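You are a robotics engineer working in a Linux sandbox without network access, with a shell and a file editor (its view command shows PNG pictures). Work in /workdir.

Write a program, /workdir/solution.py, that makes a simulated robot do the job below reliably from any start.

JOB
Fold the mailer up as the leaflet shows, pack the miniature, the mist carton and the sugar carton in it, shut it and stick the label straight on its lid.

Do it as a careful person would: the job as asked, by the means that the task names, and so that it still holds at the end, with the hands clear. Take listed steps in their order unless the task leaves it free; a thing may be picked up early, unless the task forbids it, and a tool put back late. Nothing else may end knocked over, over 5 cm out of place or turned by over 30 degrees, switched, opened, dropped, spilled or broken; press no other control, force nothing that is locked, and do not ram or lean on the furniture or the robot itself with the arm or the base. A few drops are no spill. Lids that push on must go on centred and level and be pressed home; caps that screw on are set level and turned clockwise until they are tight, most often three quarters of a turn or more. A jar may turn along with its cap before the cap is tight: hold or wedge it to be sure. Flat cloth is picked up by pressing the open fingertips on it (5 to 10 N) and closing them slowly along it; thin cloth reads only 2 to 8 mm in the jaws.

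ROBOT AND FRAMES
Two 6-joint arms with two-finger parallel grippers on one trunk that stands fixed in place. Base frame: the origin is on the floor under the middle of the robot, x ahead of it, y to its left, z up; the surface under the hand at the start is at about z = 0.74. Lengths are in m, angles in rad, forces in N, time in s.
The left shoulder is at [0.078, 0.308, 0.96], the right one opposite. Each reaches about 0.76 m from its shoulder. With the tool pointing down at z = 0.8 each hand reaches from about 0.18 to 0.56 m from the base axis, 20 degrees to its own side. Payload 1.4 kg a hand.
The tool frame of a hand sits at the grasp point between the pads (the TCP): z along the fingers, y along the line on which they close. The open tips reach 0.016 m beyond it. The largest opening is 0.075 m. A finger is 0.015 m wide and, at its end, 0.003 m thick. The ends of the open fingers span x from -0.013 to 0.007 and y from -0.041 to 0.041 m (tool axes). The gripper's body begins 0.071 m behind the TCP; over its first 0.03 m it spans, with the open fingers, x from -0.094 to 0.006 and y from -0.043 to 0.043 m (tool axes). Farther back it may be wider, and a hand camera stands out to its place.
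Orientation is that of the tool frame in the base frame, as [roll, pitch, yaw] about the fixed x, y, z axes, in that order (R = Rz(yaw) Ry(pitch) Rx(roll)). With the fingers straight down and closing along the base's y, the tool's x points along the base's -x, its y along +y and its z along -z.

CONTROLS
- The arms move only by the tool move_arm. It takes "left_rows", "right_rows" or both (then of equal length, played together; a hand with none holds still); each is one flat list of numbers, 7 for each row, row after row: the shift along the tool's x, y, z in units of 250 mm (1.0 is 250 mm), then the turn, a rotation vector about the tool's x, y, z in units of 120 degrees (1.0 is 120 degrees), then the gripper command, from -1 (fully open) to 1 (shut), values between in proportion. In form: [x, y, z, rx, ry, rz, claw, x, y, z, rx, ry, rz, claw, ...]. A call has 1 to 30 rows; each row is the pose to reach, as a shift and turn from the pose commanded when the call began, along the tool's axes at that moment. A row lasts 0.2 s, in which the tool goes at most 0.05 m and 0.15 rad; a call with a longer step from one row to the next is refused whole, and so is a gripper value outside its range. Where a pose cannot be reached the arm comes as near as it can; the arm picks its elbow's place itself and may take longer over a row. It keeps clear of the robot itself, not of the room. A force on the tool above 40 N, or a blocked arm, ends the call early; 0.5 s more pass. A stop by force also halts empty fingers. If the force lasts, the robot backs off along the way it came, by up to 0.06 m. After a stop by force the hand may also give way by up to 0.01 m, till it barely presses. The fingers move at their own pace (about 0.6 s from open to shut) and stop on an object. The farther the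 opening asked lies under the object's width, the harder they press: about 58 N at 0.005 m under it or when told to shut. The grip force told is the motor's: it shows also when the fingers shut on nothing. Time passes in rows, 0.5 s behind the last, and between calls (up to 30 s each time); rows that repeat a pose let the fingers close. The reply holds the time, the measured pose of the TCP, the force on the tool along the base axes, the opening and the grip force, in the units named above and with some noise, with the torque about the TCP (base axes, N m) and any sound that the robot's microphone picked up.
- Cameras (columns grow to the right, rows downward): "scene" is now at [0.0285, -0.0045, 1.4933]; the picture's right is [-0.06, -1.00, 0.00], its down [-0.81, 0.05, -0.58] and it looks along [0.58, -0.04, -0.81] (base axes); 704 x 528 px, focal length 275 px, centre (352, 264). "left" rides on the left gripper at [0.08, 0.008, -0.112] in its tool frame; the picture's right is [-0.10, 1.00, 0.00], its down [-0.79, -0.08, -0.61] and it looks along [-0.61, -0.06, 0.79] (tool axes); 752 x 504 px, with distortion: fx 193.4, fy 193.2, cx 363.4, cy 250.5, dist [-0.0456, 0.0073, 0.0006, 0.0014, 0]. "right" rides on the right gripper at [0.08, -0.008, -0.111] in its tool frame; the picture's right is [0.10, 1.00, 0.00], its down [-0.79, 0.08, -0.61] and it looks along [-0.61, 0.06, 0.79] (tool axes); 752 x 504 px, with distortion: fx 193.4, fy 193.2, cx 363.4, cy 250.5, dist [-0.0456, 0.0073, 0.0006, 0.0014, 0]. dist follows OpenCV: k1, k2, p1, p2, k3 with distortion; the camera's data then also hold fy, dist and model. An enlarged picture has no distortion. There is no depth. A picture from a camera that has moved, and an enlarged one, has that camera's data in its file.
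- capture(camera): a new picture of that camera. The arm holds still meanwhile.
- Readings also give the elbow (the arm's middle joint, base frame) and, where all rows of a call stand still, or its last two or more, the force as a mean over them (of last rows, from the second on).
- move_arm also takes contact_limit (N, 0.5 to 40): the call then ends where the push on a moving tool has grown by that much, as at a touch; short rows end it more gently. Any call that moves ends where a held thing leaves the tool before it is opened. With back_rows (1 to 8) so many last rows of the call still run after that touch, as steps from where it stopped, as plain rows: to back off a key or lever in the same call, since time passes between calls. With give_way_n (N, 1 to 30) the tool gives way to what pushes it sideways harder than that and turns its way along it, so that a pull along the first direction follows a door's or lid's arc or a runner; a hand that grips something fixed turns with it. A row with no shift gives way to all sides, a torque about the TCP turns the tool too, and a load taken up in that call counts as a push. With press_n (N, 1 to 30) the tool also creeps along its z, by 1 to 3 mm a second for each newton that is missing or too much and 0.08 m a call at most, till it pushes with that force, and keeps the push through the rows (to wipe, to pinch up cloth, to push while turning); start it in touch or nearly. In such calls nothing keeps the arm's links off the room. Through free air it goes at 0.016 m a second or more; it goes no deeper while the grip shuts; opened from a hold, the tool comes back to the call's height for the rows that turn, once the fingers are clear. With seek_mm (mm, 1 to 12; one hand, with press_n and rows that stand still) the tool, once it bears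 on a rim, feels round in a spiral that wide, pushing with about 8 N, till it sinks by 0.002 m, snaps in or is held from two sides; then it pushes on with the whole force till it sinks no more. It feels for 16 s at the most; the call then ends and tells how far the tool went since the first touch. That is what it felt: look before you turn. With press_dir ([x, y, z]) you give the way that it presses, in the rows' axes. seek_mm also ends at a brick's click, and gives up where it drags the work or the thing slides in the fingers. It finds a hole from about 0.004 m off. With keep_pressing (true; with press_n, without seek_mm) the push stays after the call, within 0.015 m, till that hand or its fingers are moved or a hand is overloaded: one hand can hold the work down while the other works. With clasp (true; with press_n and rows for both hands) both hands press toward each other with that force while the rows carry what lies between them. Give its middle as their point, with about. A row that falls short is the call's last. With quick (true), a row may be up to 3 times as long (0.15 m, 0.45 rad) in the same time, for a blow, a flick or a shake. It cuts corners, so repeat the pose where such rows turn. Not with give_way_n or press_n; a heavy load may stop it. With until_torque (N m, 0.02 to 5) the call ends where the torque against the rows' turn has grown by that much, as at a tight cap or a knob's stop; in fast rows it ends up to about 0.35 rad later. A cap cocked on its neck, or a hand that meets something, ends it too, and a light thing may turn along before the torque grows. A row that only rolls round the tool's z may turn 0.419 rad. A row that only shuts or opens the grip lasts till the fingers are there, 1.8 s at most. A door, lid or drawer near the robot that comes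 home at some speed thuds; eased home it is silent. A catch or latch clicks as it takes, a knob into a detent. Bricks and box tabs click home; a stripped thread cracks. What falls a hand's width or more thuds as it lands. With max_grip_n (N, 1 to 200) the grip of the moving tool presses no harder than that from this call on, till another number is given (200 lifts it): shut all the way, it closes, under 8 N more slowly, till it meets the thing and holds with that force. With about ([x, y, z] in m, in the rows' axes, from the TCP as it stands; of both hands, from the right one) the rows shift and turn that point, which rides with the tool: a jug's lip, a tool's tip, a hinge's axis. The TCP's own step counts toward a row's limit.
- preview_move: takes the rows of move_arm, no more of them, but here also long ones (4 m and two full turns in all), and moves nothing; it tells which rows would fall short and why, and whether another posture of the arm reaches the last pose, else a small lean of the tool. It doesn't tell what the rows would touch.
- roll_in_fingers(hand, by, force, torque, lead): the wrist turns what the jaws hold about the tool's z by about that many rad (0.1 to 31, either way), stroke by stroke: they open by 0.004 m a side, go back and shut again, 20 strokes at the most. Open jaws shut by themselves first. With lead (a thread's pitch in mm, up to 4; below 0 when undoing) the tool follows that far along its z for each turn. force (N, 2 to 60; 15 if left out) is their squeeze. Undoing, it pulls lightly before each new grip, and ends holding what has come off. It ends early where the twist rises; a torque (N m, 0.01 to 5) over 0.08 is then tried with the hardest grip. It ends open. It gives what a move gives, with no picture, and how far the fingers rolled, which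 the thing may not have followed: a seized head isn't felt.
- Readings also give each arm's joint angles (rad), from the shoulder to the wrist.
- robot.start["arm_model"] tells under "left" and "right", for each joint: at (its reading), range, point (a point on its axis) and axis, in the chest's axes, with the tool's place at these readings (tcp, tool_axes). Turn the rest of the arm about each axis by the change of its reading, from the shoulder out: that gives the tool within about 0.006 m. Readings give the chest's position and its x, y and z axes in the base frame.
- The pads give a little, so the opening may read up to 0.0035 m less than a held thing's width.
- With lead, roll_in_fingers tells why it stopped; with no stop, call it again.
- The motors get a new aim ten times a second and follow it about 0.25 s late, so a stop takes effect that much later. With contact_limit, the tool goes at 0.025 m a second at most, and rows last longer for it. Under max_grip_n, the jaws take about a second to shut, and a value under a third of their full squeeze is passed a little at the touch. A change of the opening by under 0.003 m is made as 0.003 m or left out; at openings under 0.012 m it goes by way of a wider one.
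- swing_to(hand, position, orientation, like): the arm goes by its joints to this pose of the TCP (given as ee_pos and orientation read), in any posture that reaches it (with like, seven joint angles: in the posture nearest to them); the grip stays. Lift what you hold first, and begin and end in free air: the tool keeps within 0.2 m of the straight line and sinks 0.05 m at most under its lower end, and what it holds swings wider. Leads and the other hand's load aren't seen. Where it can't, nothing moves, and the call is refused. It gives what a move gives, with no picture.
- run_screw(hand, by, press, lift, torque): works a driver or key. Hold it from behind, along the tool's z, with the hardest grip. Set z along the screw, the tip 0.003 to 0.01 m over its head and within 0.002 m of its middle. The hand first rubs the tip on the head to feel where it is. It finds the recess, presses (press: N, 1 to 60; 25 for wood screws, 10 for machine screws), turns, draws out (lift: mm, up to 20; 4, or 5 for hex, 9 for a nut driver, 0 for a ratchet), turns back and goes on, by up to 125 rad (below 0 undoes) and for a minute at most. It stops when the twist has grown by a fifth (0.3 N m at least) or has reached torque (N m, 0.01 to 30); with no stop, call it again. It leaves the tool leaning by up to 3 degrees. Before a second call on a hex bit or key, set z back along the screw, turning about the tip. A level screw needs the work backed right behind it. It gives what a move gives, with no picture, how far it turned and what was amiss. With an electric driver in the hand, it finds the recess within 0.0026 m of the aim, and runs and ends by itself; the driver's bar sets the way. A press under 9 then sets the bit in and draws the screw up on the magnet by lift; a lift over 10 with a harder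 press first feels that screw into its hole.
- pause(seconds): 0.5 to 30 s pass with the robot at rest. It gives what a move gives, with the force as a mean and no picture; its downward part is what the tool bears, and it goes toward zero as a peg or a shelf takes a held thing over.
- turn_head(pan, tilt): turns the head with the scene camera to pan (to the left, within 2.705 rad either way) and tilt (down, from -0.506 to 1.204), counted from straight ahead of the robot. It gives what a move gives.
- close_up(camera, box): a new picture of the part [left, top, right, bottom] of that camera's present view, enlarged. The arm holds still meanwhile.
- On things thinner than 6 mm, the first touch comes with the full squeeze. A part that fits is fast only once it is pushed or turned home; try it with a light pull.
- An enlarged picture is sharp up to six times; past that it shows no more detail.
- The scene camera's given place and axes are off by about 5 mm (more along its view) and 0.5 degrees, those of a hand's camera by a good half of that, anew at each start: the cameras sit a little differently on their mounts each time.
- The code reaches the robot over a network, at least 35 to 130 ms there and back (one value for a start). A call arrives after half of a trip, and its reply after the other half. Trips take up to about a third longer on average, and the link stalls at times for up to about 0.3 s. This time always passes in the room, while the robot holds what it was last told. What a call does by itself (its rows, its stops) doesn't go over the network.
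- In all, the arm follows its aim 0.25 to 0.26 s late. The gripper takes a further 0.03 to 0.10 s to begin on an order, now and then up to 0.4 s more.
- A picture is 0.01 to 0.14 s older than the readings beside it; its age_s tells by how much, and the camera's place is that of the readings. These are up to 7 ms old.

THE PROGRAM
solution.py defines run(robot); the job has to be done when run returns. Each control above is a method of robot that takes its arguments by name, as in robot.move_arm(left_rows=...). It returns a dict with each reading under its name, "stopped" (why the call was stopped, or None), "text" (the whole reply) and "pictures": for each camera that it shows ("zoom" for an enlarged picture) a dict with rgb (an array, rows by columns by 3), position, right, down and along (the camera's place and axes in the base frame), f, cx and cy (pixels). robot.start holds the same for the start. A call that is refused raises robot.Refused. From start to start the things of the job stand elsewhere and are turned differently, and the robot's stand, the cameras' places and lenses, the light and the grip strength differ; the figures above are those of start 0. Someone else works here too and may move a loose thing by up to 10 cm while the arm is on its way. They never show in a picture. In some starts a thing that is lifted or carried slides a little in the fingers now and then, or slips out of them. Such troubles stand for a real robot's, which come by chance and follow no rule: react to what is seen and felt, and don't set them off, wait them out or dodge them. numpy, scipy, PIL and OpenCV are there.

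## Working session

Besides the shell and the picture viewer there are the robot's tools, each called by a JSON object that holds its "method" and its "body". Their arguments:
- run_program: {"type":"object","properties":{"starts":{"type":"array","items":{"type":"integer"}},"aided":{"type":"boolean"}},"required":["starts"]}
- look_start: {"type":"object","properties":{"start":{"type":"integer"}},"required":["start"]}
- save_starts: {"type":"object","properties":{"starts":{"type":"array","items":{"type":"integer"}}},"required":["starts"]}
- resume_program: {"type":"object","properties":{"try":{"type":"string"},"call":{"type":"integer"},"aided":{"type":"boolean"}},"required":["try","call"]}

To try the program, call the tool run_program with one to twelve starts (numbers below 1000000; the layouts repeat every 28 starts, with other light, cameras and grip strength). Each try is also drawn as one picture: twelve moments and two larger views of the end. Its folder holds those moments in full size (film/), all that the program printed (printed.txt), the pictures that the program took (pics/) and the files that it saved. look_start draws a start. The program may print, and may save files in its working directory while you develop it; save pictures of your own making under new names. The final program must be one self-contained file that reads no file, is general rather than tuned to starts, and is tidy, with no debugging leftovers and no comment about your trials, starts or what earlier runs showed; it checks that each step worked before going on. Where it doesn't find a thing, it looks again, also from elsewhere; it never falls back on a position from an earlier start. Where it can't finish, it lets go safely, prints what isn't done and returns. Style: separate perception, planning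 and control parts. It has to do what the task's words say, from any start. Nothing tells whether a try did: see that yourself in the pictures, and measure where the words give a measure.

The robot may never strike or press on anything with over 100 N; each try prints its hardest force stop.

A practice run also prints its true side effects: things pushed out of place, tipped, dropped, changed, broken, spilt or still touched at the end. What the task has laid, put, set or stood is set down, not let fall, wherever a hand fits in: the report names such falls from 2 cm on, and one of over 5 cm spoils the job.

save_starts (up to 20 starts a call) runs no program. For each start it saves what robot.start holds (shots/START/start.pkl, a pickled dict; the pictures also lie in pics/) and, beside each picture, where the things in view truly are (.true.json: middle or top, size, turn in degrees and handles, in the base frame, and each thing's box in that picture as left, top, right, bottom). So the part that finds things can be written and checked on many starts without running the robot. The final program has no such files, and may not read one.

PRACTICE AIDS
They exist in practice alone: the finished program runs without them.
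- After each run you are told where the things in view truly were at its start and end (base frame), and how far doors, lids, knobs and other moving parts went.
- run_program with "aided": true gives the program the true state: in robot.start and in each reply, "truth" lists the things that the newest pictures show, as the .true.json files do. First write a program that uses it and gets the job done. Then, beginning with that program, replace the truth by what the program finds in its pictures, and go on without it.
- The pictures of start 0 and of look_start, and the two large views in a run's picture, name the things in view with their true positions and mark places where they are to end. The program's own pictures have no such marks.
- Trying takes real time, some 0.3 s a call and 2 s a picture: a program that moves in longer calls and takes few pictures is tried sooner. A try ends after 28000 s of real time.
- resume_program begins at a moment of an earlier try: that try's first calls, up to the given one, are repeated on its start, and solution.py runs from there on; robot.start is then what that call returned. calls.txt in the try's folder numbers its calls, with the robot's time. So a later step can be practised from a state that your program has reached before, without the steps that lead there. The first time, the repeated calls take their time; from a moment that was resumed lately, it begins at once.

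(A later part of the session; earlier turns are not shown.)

```bash
cd /workdir; ls; ls src dev; wc -l src/*; ls runs | tail -8; ls runs/047_start5
```

```text
__pycache__
dev
pics
runs
shots
solution.py
src
start0
dev:
base.py
chk.py
dbg.py
e1.py
e10.py
e11.py
e12.py
e13.py
e14.py
e2.py
e3.py
e4.py
e5.py
e6.py
e7.py
e8.py
e9.py
f1.py
f2.py
f3.py
f4.py
f5.py
geom.py
kin.py
mk.sh
mont.py
off.py
p13.py
show.sh
spheres.pkl

src:
00_head.py
05_model.py
10_see.py
20_rig.py
25_poses.py
28_hand.py
30_job.py
35_slide.py
40_fold.py
  187 src/00_head.py
   80 src/05_model.py
  126 src/10_see.py
  213 src/20_rig.py
  112 src/25_poses.py
   42 src/28_hand.py
   43 src/30_job.py
   15 src/35_slide.py
  150 src/40_fold.py
  968 total
040_start5
041_start5
042_start5
043_start5
044_start5
045_start5
046_start5
047_start5
calls.txt
film
film.png
pics
printed.txt
solution.py
state433.pkl
state447.pkl
state456.pkl
state520.pkl
```

```bash
cd /workdir; cat src/00_head.py src/05_model.py
```

```text
"""Fold a roll-end mailer, pack three cartons in it, shut it and label it."""
import cv2
import numpy as np
from scipy.ndimage import map_coordinates
from scipy.optimize import least_squares
from scipy.spatial.transform import Rotation

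# ----------------------------------------------------------------------------------------------
# Geometry
# ----------------------------------------------------------------------------------------------

HANDS = ('left', 'right')
SIDE = {'left': 1., 'right': -1.}
TABLE, CARD = 0.74, 0.003


class Trouble(Exception):
    """A step could not be done."""


def vec(*values):
    return np.array(values, float)


def mm(*values):
    return np.array(values, float) / 1000


def unit(v):
    return np.asarray(v, float) / np.linalg.norm(v)


def rotv(v):
    return cv2.Rodrigues(np.asarray(v, float))[0]


def logv(R):
    return Rotation.from_matrix(R).as_rotvec()


def rx(degrees):
    return rotv([np.radians(degrees), 0, 0])


def ry(degrees):
    return rotv([0, np.radians(degrees), 0])


def rz(degrees):
    return rotv([0, 0, np.radians(degrees)])


def wrap(degrees, period=360.):
    return (degrees + period / 2) % period - period / 2


class Frame:
    """A rigid placement; calling it carries points from its own axes into its parent's."""

    def __init__(self, p=(0, 0, 0), R=None):
        self.p = np.array(p, float)
        self.R = np.eye(3) if R is None else np.array(R, float)

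    def __call__(self, points):
        return np.asarray(points, float) @ self.R.T + self.p

    def __matmul__(self, other):
        return Frame(self(other.p), self.R @ other.R)

    def inverse(self):
        return Frame(-self.R.T @ self.p, self.R.T)

    def nudged(self, x):
        """Shifted by x[:3] and turned about its own origin by x[3:6], in the parent's axes."""
        return Frame(self.p + x[:3], rotv(x[3:6]) @ self.R)

    @property
    def yaw(self):
        return np.degrees(np.arctan2(self.R[1, 0], self.R[0, 0]))


# The right half of the blank's outline in its own frame: x to the right, y toward the lid.
HALF = np.array([
    (0, -102), (5.5, -103.5), (9.5, -107.5), (11, -113), (90.5, -113), (90.5, -111.5), (107, -110.5), (132, -95.3),
    (132, -48), (160.5, -48), (160.5, -44.3), (231.5, -41), (231.5, 41), (160.5, 44.3), (160.5, 48), (132, 48),
    (132, 95.3), (107, 110.5), (90.5, 111.5), (90.5, 114.5), (83, 114.5), (83, 116), (92, 117), (102, 120.3),
    (112, 126), (122, 133.8), (131, 142.5), (139.7, 153.5), (139.7, 176.5), (82.7, 196.5), (82.7, 203.5),
    (78, 203.5), (78, 241), (76, 250), (71, 258), (63, 263), (54, 265), (0, 265)]) / 1000
OUTLINE = np.vstack([HALF, HALF[-2:0:-1] * [-1, 1]])


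def along_outline(polygon, step, shortest=0.006):
    """Points on the sides of a counter-clockwise polygon and the outward normals there."""
    points, normals = [], []
    for a, b in zip(polygon, np.roll(polygon, -1, 0)):
        length = np.linalg.norm(b - a)
        if length >= shortest:
            n = max(1, int(length / step))
            points += [[*(a + (b - a) * (k + .5) / n), 0] for k in range(n)]
            normals += [[(b - a)[1] / length, (a - b)[0] / length, 0]] * n
    return np.array(points), np.array(normals)


# ----------------------------------------------------------------------------------------------
# Arm kinematics
# ----------------------------------------------------------------------------------------------

Q_LO = vec(-2.583, -1.536, 0.035, -1.536, 0.035, -2.059)
Q_HI = vec(3.019, 2.059, 3.054, 1.536, 3.107, 2.059)
UPPER_ARM, FOREARM, FOREARM_BEND, WRIST = 0.264, 0.2522, 0.2402, 0.0738
WRIST_TO_TCP = vec(0.044, 0., 0.1667)
TIP = 0.016
DOWN = np.diag([-1., 1., -1.])


def shoulder(hand):
    return vec(0.06, 0.3 * SIDE[hand], 0.96)


def chain(hand, q):
    """The tool's frame, and a point on and the direction of each joint's axis."""
    s = SIDE[hand]
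    A = rotv([0, 0, -s * q[0]])

    def link(length, angle):
        return length * (A[:, 0] * np.sin(angle) + A[:, 2] * np.cos(angle))

    pitch = q[1] + q[2] + q[3]
    p1 = shoulder(hand) + 0.02 * A[:, 0]
    p2 = p1 + link(UPPER_ARM, q[1])
    p3 = p2 + link(FOREARM, q[1] + q[2] - FOREARM_BEND)
    p4 = p3 + link(WRIST, pitch)
    B = A @ rotv([0, pitch, 0])
    R = B @ rotv([-s * (q[4] - np.pi / 2), 0, 0]) @ rotv([0, 0, -s * q[5]])
    points = np.array([shoulder(hand), p1, p2, p3, p4, p4])
    axes = np.array([-s * A[:, 2], A[:, 1], A[:, 1], A[:, 1], -s * B[:, 0], -s * R[:, 2]])
    return Frame(p4 + R @ WRIST_TO_TCP, R), points, axes


def forward(hand, q):
    return chain(hand, q)[0]


def inverse(hand, tool):
    """Joint angles for a tool frame and the least room to a joint's end (negative: out of reach)."""
    s = SIDE[hand]
    w = tool.p - tool.R @ WRIST_TO_TCP - shoulder(hand)
    yaw = np.arctan2(w[1], w[0])
    B = rotv([0, 0, -yaw]) @ tool.R
    pitch = np.arctan2(B[0, 2], B[2, 2]) % (2 * np.pi)
    r = np.hypot(w[0], w[1]) - 0.02 - WRIST * np.sin(pitch)
    z = w[2] - WRIST * np.cos(pitch)
    c = (r * r + z * z - UPPER_ARM ** 2 - FOREARM ** 2) / (2 * UPPER_ARM * FOREARM)
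    bend = np.arccos(np.clip(c, -1, 1))
    lift = np.arctan2(r, z) - np.arctan2(FOREARM * np.sin(bend), UPPER_ARM + FOREARM * np.cos(bend))
    elbow = bend + FOREARM_BEND
    q = vec(-s * yaw, lift, elbow, pitch - lift - elbow, np.pi / 2 + s * np.arcsin(np.clip(B[1, 2], -1, 1)),
            -s * np.arctan2(B[1, 0], B[1, 1]))
    return q, min(np.min(q - Q_LO), np.min(Q_HI - q), 3 * (1 - c))


class ArmModel:
    """Where the tool and its camera truly are, given the joint angles."""

    # Standard deviations of: the arm's foot (shift, turn), five joint zeros, the camera's mount (shift, turn).
    SPREAD = vec(.012, .012, .006, .02, .02, .02, .02, .02, .04, .04, .05, .002, .002, .002, .004, .004, .004)

    def __init__(self, hand):
        self.hand = hand
        self.x = np.zeros(len(self.SPREAD))

    def foot(self, x):
        origin = shoulder(self.hand)
        return Frame(origin).nudged(x) @ Frame(-origin)

    def tool(self, q, x=None):
        x = self.x if x is None else x
        return self.foot(x) @ forward(self.hand, q + np.r_[0, x[6:11]])

    def camera(self, q, mount, x=None):
        x = self.x if x is None else x
        return self.tool(q, x) @ mount.nudged(x[11:])

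    def solve(self, tool):
        q, room = inverse(self.hand, self.foot(self.x).inverse() @ tool)
        q = q - np.r_[0, self.x[6:11]]
        return q, min(room, np.min(q - Q_LO), np.min(Q_HI - q))


# ----------------------------------------------------------------------------------------------
# The mailer and the hands as shapes
# ----------------------------------------------------------------------------------------------

def mirrored(half):
    return half + [(-x, y) for x, y in half[::-1]]


def panel_table():
    """Each panel's parent, a point of its crease, the way it runs from there, and its outline (mm, lying flat)."""
    table = {
        'floor': (None, (0, 0), (0, 1), mirrored([(93.3, -46.5), (93.3, 46.5)])),
        'front': ('floor', (0, -46.5), (0, -1),
                  mirrored([(3, -102.3), (9, -106.5), (11, -113), (90.5, -113), (90.5, -46.5)])),
        'back': ('floor', (0, 46.5), (0, 1), mirrored([(90.5, 46.5), (90.5, 113.5)])),
        'lid': ('back', (0, 113.5), (0, 1), mirrored([(82.7, 113.5), (82.7, 203.4)])),
        'flap': ('lid', (0, 203.4), (0, 1), mirrored([(78, 203.4), (78, 241), (76, 250), (71, 258), (63, 263), (54, 265)]))}
    ear = [(90, 50), (128, 50), (132, 54), (132, 95.3), (107, 110.5), (90, 111.5)]
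    for side, s in (('L', -1), ('R', 1)):
        for name, parent, crease, outline in (
                ('front ear', 'front', 90, [(x, -y) for x, y in ear[::-1]]),
                ('back ear', 'back', 90, ear),
                ('outer', 'floor', 93.3, [(93.3, -48), (160.4, -48), (160.4, 48), (93.3, 48)]),
                ('top', 'outer' + side, 160.4, [(160.4, -44.3), (167.3, -44.2), (167.3, 44.2), (160.4, 44.3)]),
                ('inner', 'top' + side, 167.3, [(167.3, -44.2), (231.5, -41), (231.5, 41), (167.3, 44.2)]),
                ('wing', 'lid', 82.4, [(82.4, 116), (92, 117), (102, 120.3), (112, 126), (122, 133.8), (131, 142.5),
                                       (139.7, 153.5), (139.7, 176.5), (82.4, 196.5)])):
            table[name + side] = (parent, (s * crease, 0), (s, 0), [(s * x, y) for x, y in outline[::s]])
    return {name: (parent, mm(*crease, 1.5), vec(*way, 0), np.array([(x, y, 1.5) for x, y in outline]) / 1000)
            for name, (parent, crease, way, outline) in table.items()}


PANELS = panel_table()


class Mailer:
    """The floor's frame on the table and how far each crease is folded (degrees)."""

    def __init__(self, frame, angles=None):
        self.frame, self.angles = frame, {name: 0. for name in PANELS if name != 'floor'}
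        self.angles.update(angles or {})

    def folded(self, **angles):
        return Mailer(self.frame, {**self.angles, **angles})

    def place(self, name):
        """What carries a panel from the flat blank's axes to where it is."""
        parent, crease, way, _ = PANELS[name]
        if parent is None:
            return self.frame
        turn = rotv(np.radians(self.angles[name]) * np.cross(way, [0, 0, 1]))
        return self.place(parent) @ Frame(crease - turn @ crease, turn)

    def outline(self, name):
        return self.place(name)(PANELS[name][3])


def lattice(low, high, step):
    axes = [np.linspace(a, b, max(2, int(np.ceil((b - a) / step)) + 1)) for a, b in zip(low, high)]
    return np.stack(np.meshgrid(*axes), -1).reshape(-1, 3)


# Height over the fingertip, the finger's two edges (tool x) and its thickness there, in mm.
FINGER = np.array([(0, -6, 4, 2.5), (4, -11, 6, 3), (16, -22, 6, 4.5), (28, -34, 6, 6), (48, -58, 6, 14), (60, -78, 6, 19),
                   (68, -98, 6, 22), (86, -98, 6, 22)]) / 1000


def hand_points(width):
    """Points on a hand in its tool frame: the fingers, and the rest of it."""
    fingers = []
    for up in np.r_[0:0.03:0.004, 0.03:0.087:0.008]:
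        a, b, thick = (np.interp(up, FINGER[:, 0], FINGER[:, k]) for k in (1, 2, 3))
        fingers += [(x, s * (width / 2 + t), TIP - up) for x in np.linspace(a, b, 3 + int((b - a) / 0.012))
                    for s in (-1, 1) for t in (0, thick)]
    motor = [(-0.044 + 0.03 * np.cos(a), 0.03 * np.sin(a), z) for a in np.arange(0, 6.2, 0.52) for z in np.arange(-0.2, -0.095, 0.015)]
    rest = [lattice(mm(-94, -43, -100), mm(6, 43, -71), 0.014), motor, lattice(mm(62, -26, -140), mm(104, 26, -100), 0.014),
            np.linspace(mm(-15, 0, -135), mm(75, 0, -125), 8)]
    return np.array(fingers), np.vstack(rest)
```

```bash
cd /workdir; cat src/20_rig.py src/25_poses.py src/28_hand.py
```

```text
# ----------------------------------------------------------------------------------------------
# Control
# ----------------------------------------------------------------------------------------------

OPEN = 0.075
FRICTION = vec(.0055, .016, .013, .008, .009, .008)     # how far each joint stays behind its command, rad
BACKLASH = vec(.003, .0007, .0007, .0009, .0026, .002)
STIFFNESS = vec(80., 80., 80., 10., 10., 10.)           # N m / rad


class Aim:
    """A tool frame to be reached, the jaws' opening there and the force to put on what it touches."""

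    def __init__(self, frame, width, push=(0, 0, 0)):
        self.frame, self.width, self.push = frame, width, np.array(push, float)

    def toward(self, other, s):
        a, b = self.frame, other.frame
        frame = Frame(a.p + s * (b.p - a.p), a.R @ rotv(s * logv(a.R.T @ b.R)))
        return Aim(frame, self.width + s * (other.width - self.width), self.push + s * (other.push - self.push))

    def carried(self, frame):
        return Aim(frame @ self.frame, self.width, frame.R @ self.push)

    def pushing(self, push):
        return Aim(self.frame, self.width, push)

    def shifted(self, shift):
        return Aim(Frame(self.frame.p + shift, self.frame.R), self.width, self.push)

    def opened(self, width):
        return Aim(self.frame, width / 1000, self.push)

    def mirrored(self):
        flip = vec(-1, 1, 1)
        return Aim(Frame(flip * self.frame.p, flip[:, None] * self.frame.R * vec(1, -1, 1)), self.width, flip * self.push)


class Arm:
    """One arm's state: what it was told, and what that takes to overcome friction."""

    def __init__(self, hand, reply):
        self.hand, self.model = hand, ArmModel(hand)
        self.read(reply)
        self.lash = np.zeros(6)
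        self.restart()

    def read(self, reply):
        angles = reply[self.hand + '_orientation']
        self.reading = Frame(reply[self.hand + '_ee_pos'], Rotation.from_euler('xyz', angles).as_matrix())
        self.q = inverse(self.hand, self.reading)[0]
        self.width = reply[self.hand + '_gripper_width']
        self.force = vec(*reply[self.hand + '_contact_force'])

    def restart(self, command=None):
        self.command, self.goal, self.lead = command or Aim(self.reading, self.width), self.q, np.zeros(6)
        self.aim = Aim(self.tool, self.width)

    @property
    def true_q(self):
        return self.q - self.lash

    @property
    def tool(self):
        return self.model.tool(self.true_q)

    @property
    def load(self):
        """The force that the fingertips put on what they touch, from how far the joints are bent."""
        tool, points, axes = chain(self.hand, self.q)
        levers = np.cross(axes, tool(vec(0, 0, TIP)) - points) / (STIFFNESS * FRICTION)[:, None]
        bent = (inverse(self.hand, self.command.frame)[0] - self.q) / FRICTION
        return np.linalg.lstsq(levers, bent, rcond=None)[0]

    @property
    def lag(self):
        """How far the fingertips are from their aim."""
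        return self.aim.frame(vec(0, 0, TIP)) - self.tool(vec(0, 0, TIP))

    @property
    def lacking(self):
        """The further push that would bring the fingertips to their aim."""
        tool, points, axes = chain(self.hand, self.q)
        levers = np.cross(axes, tool(vec(0, 0, TIP)) - points)
        return np.linalg.solve(levers.T @ (levers / STIFFNESS[:, None]), self.lag)

    def refit(self, sights):
        fit_arm(self.model, sights)
        self.aim = Aim(self.model.tool(self.goal), self.aim.width)

    def advance(self, aim):
        """Carry the plan on to an aim; gives what the motors have to be told for it."""
        goal, _ = self.model.solve(aim.frame)
        limit = np.maximum(FRICTION, np.abs(self.lead) - np.abs(goal - self.goal))
        self.lead = np.clip(self.lead + 3 * (goal - self.goal), -limit, limit)
        self.lash = np.clip(self.lash + (goal - self.goal), -BACKLASH, BACKLASH)
        self.goal, self.aim = goal, aim
        tool, points, axes = chain(self.hand, goal)
        give = np.cross(axes, tool(vec(0, 0, TIP)) - points) @ aim.push / STIFFNESS
        return Aim(forward(self.hand, np.clip(goal + self.lead + self.lash + give, Q_LO + 0.01, Q_HI - 0.01)), aim.width)

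    def rows(self, commands):
        """move_arm's rows for these commands."""
        rows, origin = [], self.command.frame.inverse()
        for command in commands:
            step = origin @ command.frame
            rows += [*(step.p / 0.25), *(logv(step.R) / np.radians(120)), np.clip(1 - 2 * command.width / OPEN, -1, 1)]
        self.command = commands[-1]
        return [float(v) for v in rows]


def cut(here, plans, shift, turn, jaw):
    """Cut the hands' lists of aims into steps of limited size; the k-th aims of both are reached together."""
    paths = {hand: [] for hand in plans}
    for k in range(max(map(len, plans.values()))):
        there = {hand: plan[k] if k < len(plan) and plan[k] else here[hand] for hand, plan in plans.items()}
        count = 1
        for hand in plans:
            step = here[hand].frame.inverse() @ there[hand].frame
            count = max(count, np.linalg.norm(step.p) / shift, np.linalg.norm(logv(step.R)) / turn,
                        abs(there[hand].width - here[hand].width) / jaw,
                        np.linalg.norm(there[hand].push - here[hand].push) / 2.5)
        count = int(np.ceil(count - 1e-6))
        for hand in plans:
            paths[hand] += [here[hand].toward(there[hand], (i + 1) / count) for i in range(count)]
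        here = there
    return paths


class Rig:
    """The robot, moved and read in the table's frame."""

    def __init__(self, robot):
        self.robot, self.reply = robot, robot.start
        self.arms = {hand: Arm(hand, robot.start) for hand in HANDS}
        self.eye_error = Frame()
        self.overview = None
        self.clicks = 0

    def take(self, reply):
        self.reply = reply
        self.clicks += 'click' in reply['text'].partition('heard')[2]
        for arm in self.arms.values():
            arm.read(reply)

    def move(self, speed=0.12, options=None, **plans):
        paths = cut({hand: self.arms[hand].aim for hand in plans}, plans, 0.2 * speed, min(0.12, 0.04 + 0.6 * speed), 0.026)
        for hand, path in paths.items():
            rooms = [self.arms[hand].model.solve(aim.frame)[1] for aim in path]
            if min(rooms) < 0:
                raise Trouble(f'the {hand} hand cannot reach {np.round(path[np.argmin(rooms)].frame.p, 3)}')
        self.play(paths, options or {})

    def play(self, paths, options):
        commands = {hand: [self.arms[hand].advance(aim) for aim in path] for hand, path in paths.items()}
        commands = cut({hand: self.arms[hand].command for hand in paths}, commands, 0.049, 0.148, OPEN)
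        for first in range(0, len(next(iter(commands.values()))), 30):
            told = {hand: self.arms[hand].command for hand in paths}
            rows = {hand + '_rows': self.arms[hand].rows(part[first:first + 30]) for hand, part in commands.items()}
            verdict = self.robot.preview_move(**rows)['text']
            if 'fall short' in verdict:
                for hand in paths:
                    self.arms[hand].restart(told[hand])
                raise Trouble(verdict)
            self.take(self.robot.move_arm(**rows, **options))
            if self.reply['stopped']:
                for hand in paths:
                    self.arms[hand].restart()
                raise Trouble(f"a move was stopped ({self.reply['stopped']})")

    def drive(self, hand, aims, most, speed=0.06, gain=0.9):
        """Go on against what resists, with as much push (up to most, N) as the last step lacked."""
        arm = self.arms[hand]
        push = arm.aim.push + gain * arm.lacking
        push = arm.aim.frame.R.T @ push * min(1., most / max(np.linalg.norm(push), 1e-6))
        self.move(speed, **{hand: [aim.pushing(arm.aim.frame.R @ push) for aim in aims]})

    def settle(self, *hands, tolerance=0.0012, tries=2):
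        """Take out what friction has left between a free hand and its aim."""
        for _ in range(tries):
            off = [h for h in hands if np.linalg.norm(self.arms[h].tool.p - self.arms[h].aim.frame.p) > tolerance]
            if not off:
                return
            for hand in off:
                arm = self.arms[hand]
                error = arm.goal - arm.true_q
                reverse = (error * arm.lead < 0) & (np.abs(error) > 0.002)
                arm.lead = np.where(reverse, np.sign(error) * 0.85 * FRICTION, arm.lead + error)
            self.play({hand: [self.arms[hand].aim] for hand in off}, {})

    def look(self, point=None, size=None):
        """A picture from the head camera: all of it, or enlarged to show size (m, top to bottom) round a point."""
        if point is None:
            view = self.overview = View(self.robot.capture(camera='scene')['pictures']['scene'])
        else:
            whole = self.overview
            radius = max(size / 2 * whole.f[0] / ((point - whole.frame.p) @ whole.frame.R[:, 2]), 30) * vec(4 / 3, 1)
            radius = np.minimum(radius, whole.size / 2)
            middle = np.clip(whole.project(point), radius, whole.size - radius)
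            box = [int(round(v)) for v in (*(middle - radius), *(middle + radius))]
            view = View(self.robot.close_up(camera='scene', box=box)['pictures']['zoom'])
        view.frame = self.eye_error @ view.frame
        return view

    def hand_view(self, hand):
        """A picture from a hand's camera, and that camera's mount on the tool."""
        arm = self.arms[hand]
        view = View(self.robot.capture(camera=hand)['pictures'][hand])
        mount = arm.reading.inverse() @ view.frame
        view.frame = arm.model.camera(arm.true_q, mount)
        return view, mount


# ----------------------------------------------------------------------------------------------
# Planning: poses. All are written for the right hand in the mailer's frame (mm, degrees); the
# left hand takes their mirror image.
# ----------------------------------------------------------------------------------------------

OUT, BACK, UP = np.eye(3)


def sin(degrees):
    return np.sin(np.radians(degrees))


def cos(degrees):
    return np.cos(np.radians(degrees))


def steps(first, last, step):
    """Values from behind first up to last, about step apart."""
    return np.linspace(first, last, int(np.ceil(abs(last - first) / step)) + 1)[1:]


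def pose(at, lean=(0, 0), camera=90, width=0., push=(0, 0, 0), finger=None):
    """Fingertips at a place, pointing down with a lean (inward, backward).

    camera: where the hand's camera stands, from outward (0) over the front (90) to inward (180).
    finger: if given, the place is that of the fingertip which lies this way."""
    z = unit([-np.tan(np.radians(lean[0])), np.tan(np.radians(lean[1])), -1])
    y = unit(np.cross(z, [cos(camera), -sin(camera), 0]))
    R = np.array([np.cross(y, z), y, z]).T
    aside = 0 if finger is None else np.sign(y @ finger) * (width / 2 + 1.5) / 1000
    return Aim(Frame(mm(*at) - R @ vec(0, aside, TIP), R), width / 1000, push)


def on(panel, point, **angles):
    """Where a point of the flat blank gets to when creases are folded."""
    return Mailer(Frame(), angles).place(panel)(mm(*point)) * 1000


def turning(panel, first, last):
    """What carries a thing along with a wall from one angle to another."""
    return Mailer(Frame(), {panel: last}).place(panel) @ Mailer(Frame(), {panel: first}).place(panel).inverse()


class Sweep:
    """One open finger that takes a flat panel by its edge and swings it over its crease."""

    def __init__(self, crease, way, length, torque, lean, camera, width):
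        self.crease, self.way, self.length, self.torque = vec(*crease, 1.5), way, length, torque
        self.lean, self.camera, self.width = lean, camera, width
        self.tilt = abs(vec(*lean, 0) @ way)

    def at(self, angle, overlap, squeeze=0., press=1., clear=0., up=0.):
        """The fingertip overlaps the edge, squeezes toward the crease (N) and pushes press times what the crease takes."""
        along, across = self.way * cos(angle) + UP * sin(angle), UP * cos(angle) - self.way * sin(angle)
        if angle + self.tilt < 90:
            shaft, face = self.way * sin(self.tilt) + UP * cos(self.tilt), self.way * cos(self.tilt) - UP * sin(self.tilt)
            lever, place = self.length, self.length * along - 1.5 * across - overlap * shaft + 1.5 * face
        else:
            lever, place = self.length - overlap, (self.length - overlap) * along - 3 * across
        push = press * self.torque / lever * across - squeeze * along
        lean = max(self.lean[0], np.interp(angle, (100, 160), (0, 25))), self.lean[1]
        return pose(self.crease + place + clear * self.way + up * UP, lean, self.camera, self.width, push, self.way)


FRONT_EAR = Sweep((90, -76), OUT, 42, 50, (8, 0), 90, 40)
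BACK_EAR = Sweep((90, 76), OUT, 42, 50, (8, 0), 90, 40)
FRONT_WALL = Sweep((45, -46.5), -BACK, 66.5, 170, (25, 30), 0, 30)


def under_front_ear(x=120, z=0.5, width=30):
    return pose((x, -80, z), (55, 0), 90, width, finger=-UP)


def on_front_ear(angle, width=0, up=0, wall=90):
    return pose(on('front earR', (115, -88.5, 1.5), front=wall, **{'front earR': angle}) + up * UP, (0, 0), min(180 - angle, 160), width)


def on_front_wall(z=42, width=0, down=0, y=-46.5):
    return pose((55, y, z), (25, 0), 0, width, -down * UP)


def on_back_ear(wall, lean, width=0, up=0, down=0):
    grip = on('back earR', (121, 88.5, 1.5), back=wall, **{'back earR': 90})
    return pose(grip + 13 * vec(0, sin(lean), -cos(lean)) + up * UP, (0, lean), 90, width, -down * UP)


def against_lid(angle, clear=0):
    return pose(on('flap', (10, 245, 6 + clear), back=90, lid=angle), (45, 15 - angle / 3), 20, push=(clear == 0) * vec(0, cos(angle), sin(angle)))


def under_side(x, z):
    return pose((x, 5, z), (50, 0))


def behind_side(angle):
    """The inner fingertip behind the side's flat strip, which stands at that angle."""
    lean = np.interp(angle, (30, 90), (50, 30)), np.interp(angle, (0, 90), (0, 15))
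    return pose(on('outerR', (205, -5, -2), outerR=angle), lean, 90, np.interp(angle, (45, 90), (0, 58)), vec(-sin(angle), 0, cos(angle)), -OUT)


def over_side(angle):
    """The inner fingertip on the inner wall, rolled over by that angle, the other behind the outer wall."""
    place = on('innerR', (212, -5, -1.5), outerR=90, topR=angle / 2, innerR=angle / 2) - np.interp(angle, (105, 160), (0, 8)) * UP
    lean = np.interp(angle, (0, 90, 150), (30, 20, 0)), np.interp(angle, (0, 25), (15, 20))
    width = np.interp(angle, (90, 120, 150, 170), (58, 50, 35, 20))
    return pose(place, lean, 90, width, 1.2 * vec(-cos(angle), 0, -sin(angle)) * (angle < 100) - 1.5 * UP * (angle >= 100), -OUT)


def astride_side(width, z=14, push=(0, 0, 0), y=-5):
    return pose((90, y, z), (0, 20), 90, width, push)


class Hand:
    """One hand at work on the mailer: takes the right hand's poses in the mailer's frame."""

    def __init__(self, job, name):
        self.job, self.name, self.rig, self.arm = job, name, job.rig, job.rig.arms[name]
        self.side = name[0].upper()

    @property
    def other(self):
        return self.job.hands[HANDS[self.name == 'left']]

    def placed(self, aim, frame=None):
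        return (aim.mirrored() if self.name == 'left' else aim).carried(frame or self.job.box.frame)

    def local(self, aim):
        aim = aim.carried(self.job.box.frame.inverse())
        return aim.mirrored() if self.name == 'left' else aim

    @property
    def aim(self):
        return self.local(self.arm.aim)

    def go(self, *aims, speed=0.12, **options):
        self.rig.move(speed, options, **{self.name: [self.placed(aim) for aim in aims]})

    def settle(self):
        self.rig.settle(self.name)

    def rise(self, height, width=None):
        """Take the push off and go straight up till the fingertips are that high."""
        aim = self.aim.pushing((0, 0, 0))
        aim = aim if width is None else aim.opened(width)
        self.go(aim, speed=0.06)
        self.go(aim.shifted(UP * max(0, height / 1000 - aim.frame(vec(0, 0, TIP))[2])))

    def press(self, place, lean, force, height=110):
        """Hold the blank down with the shut fingertips."""
        self.rise(height)
        self.go(pose((*place, height), lean), pose((*place, 15), lean), speed=0.18)
        self.go(pose((*place, 3), lean), pose((*place, 3), lean, push=-force * UP), speed=0.04)
```

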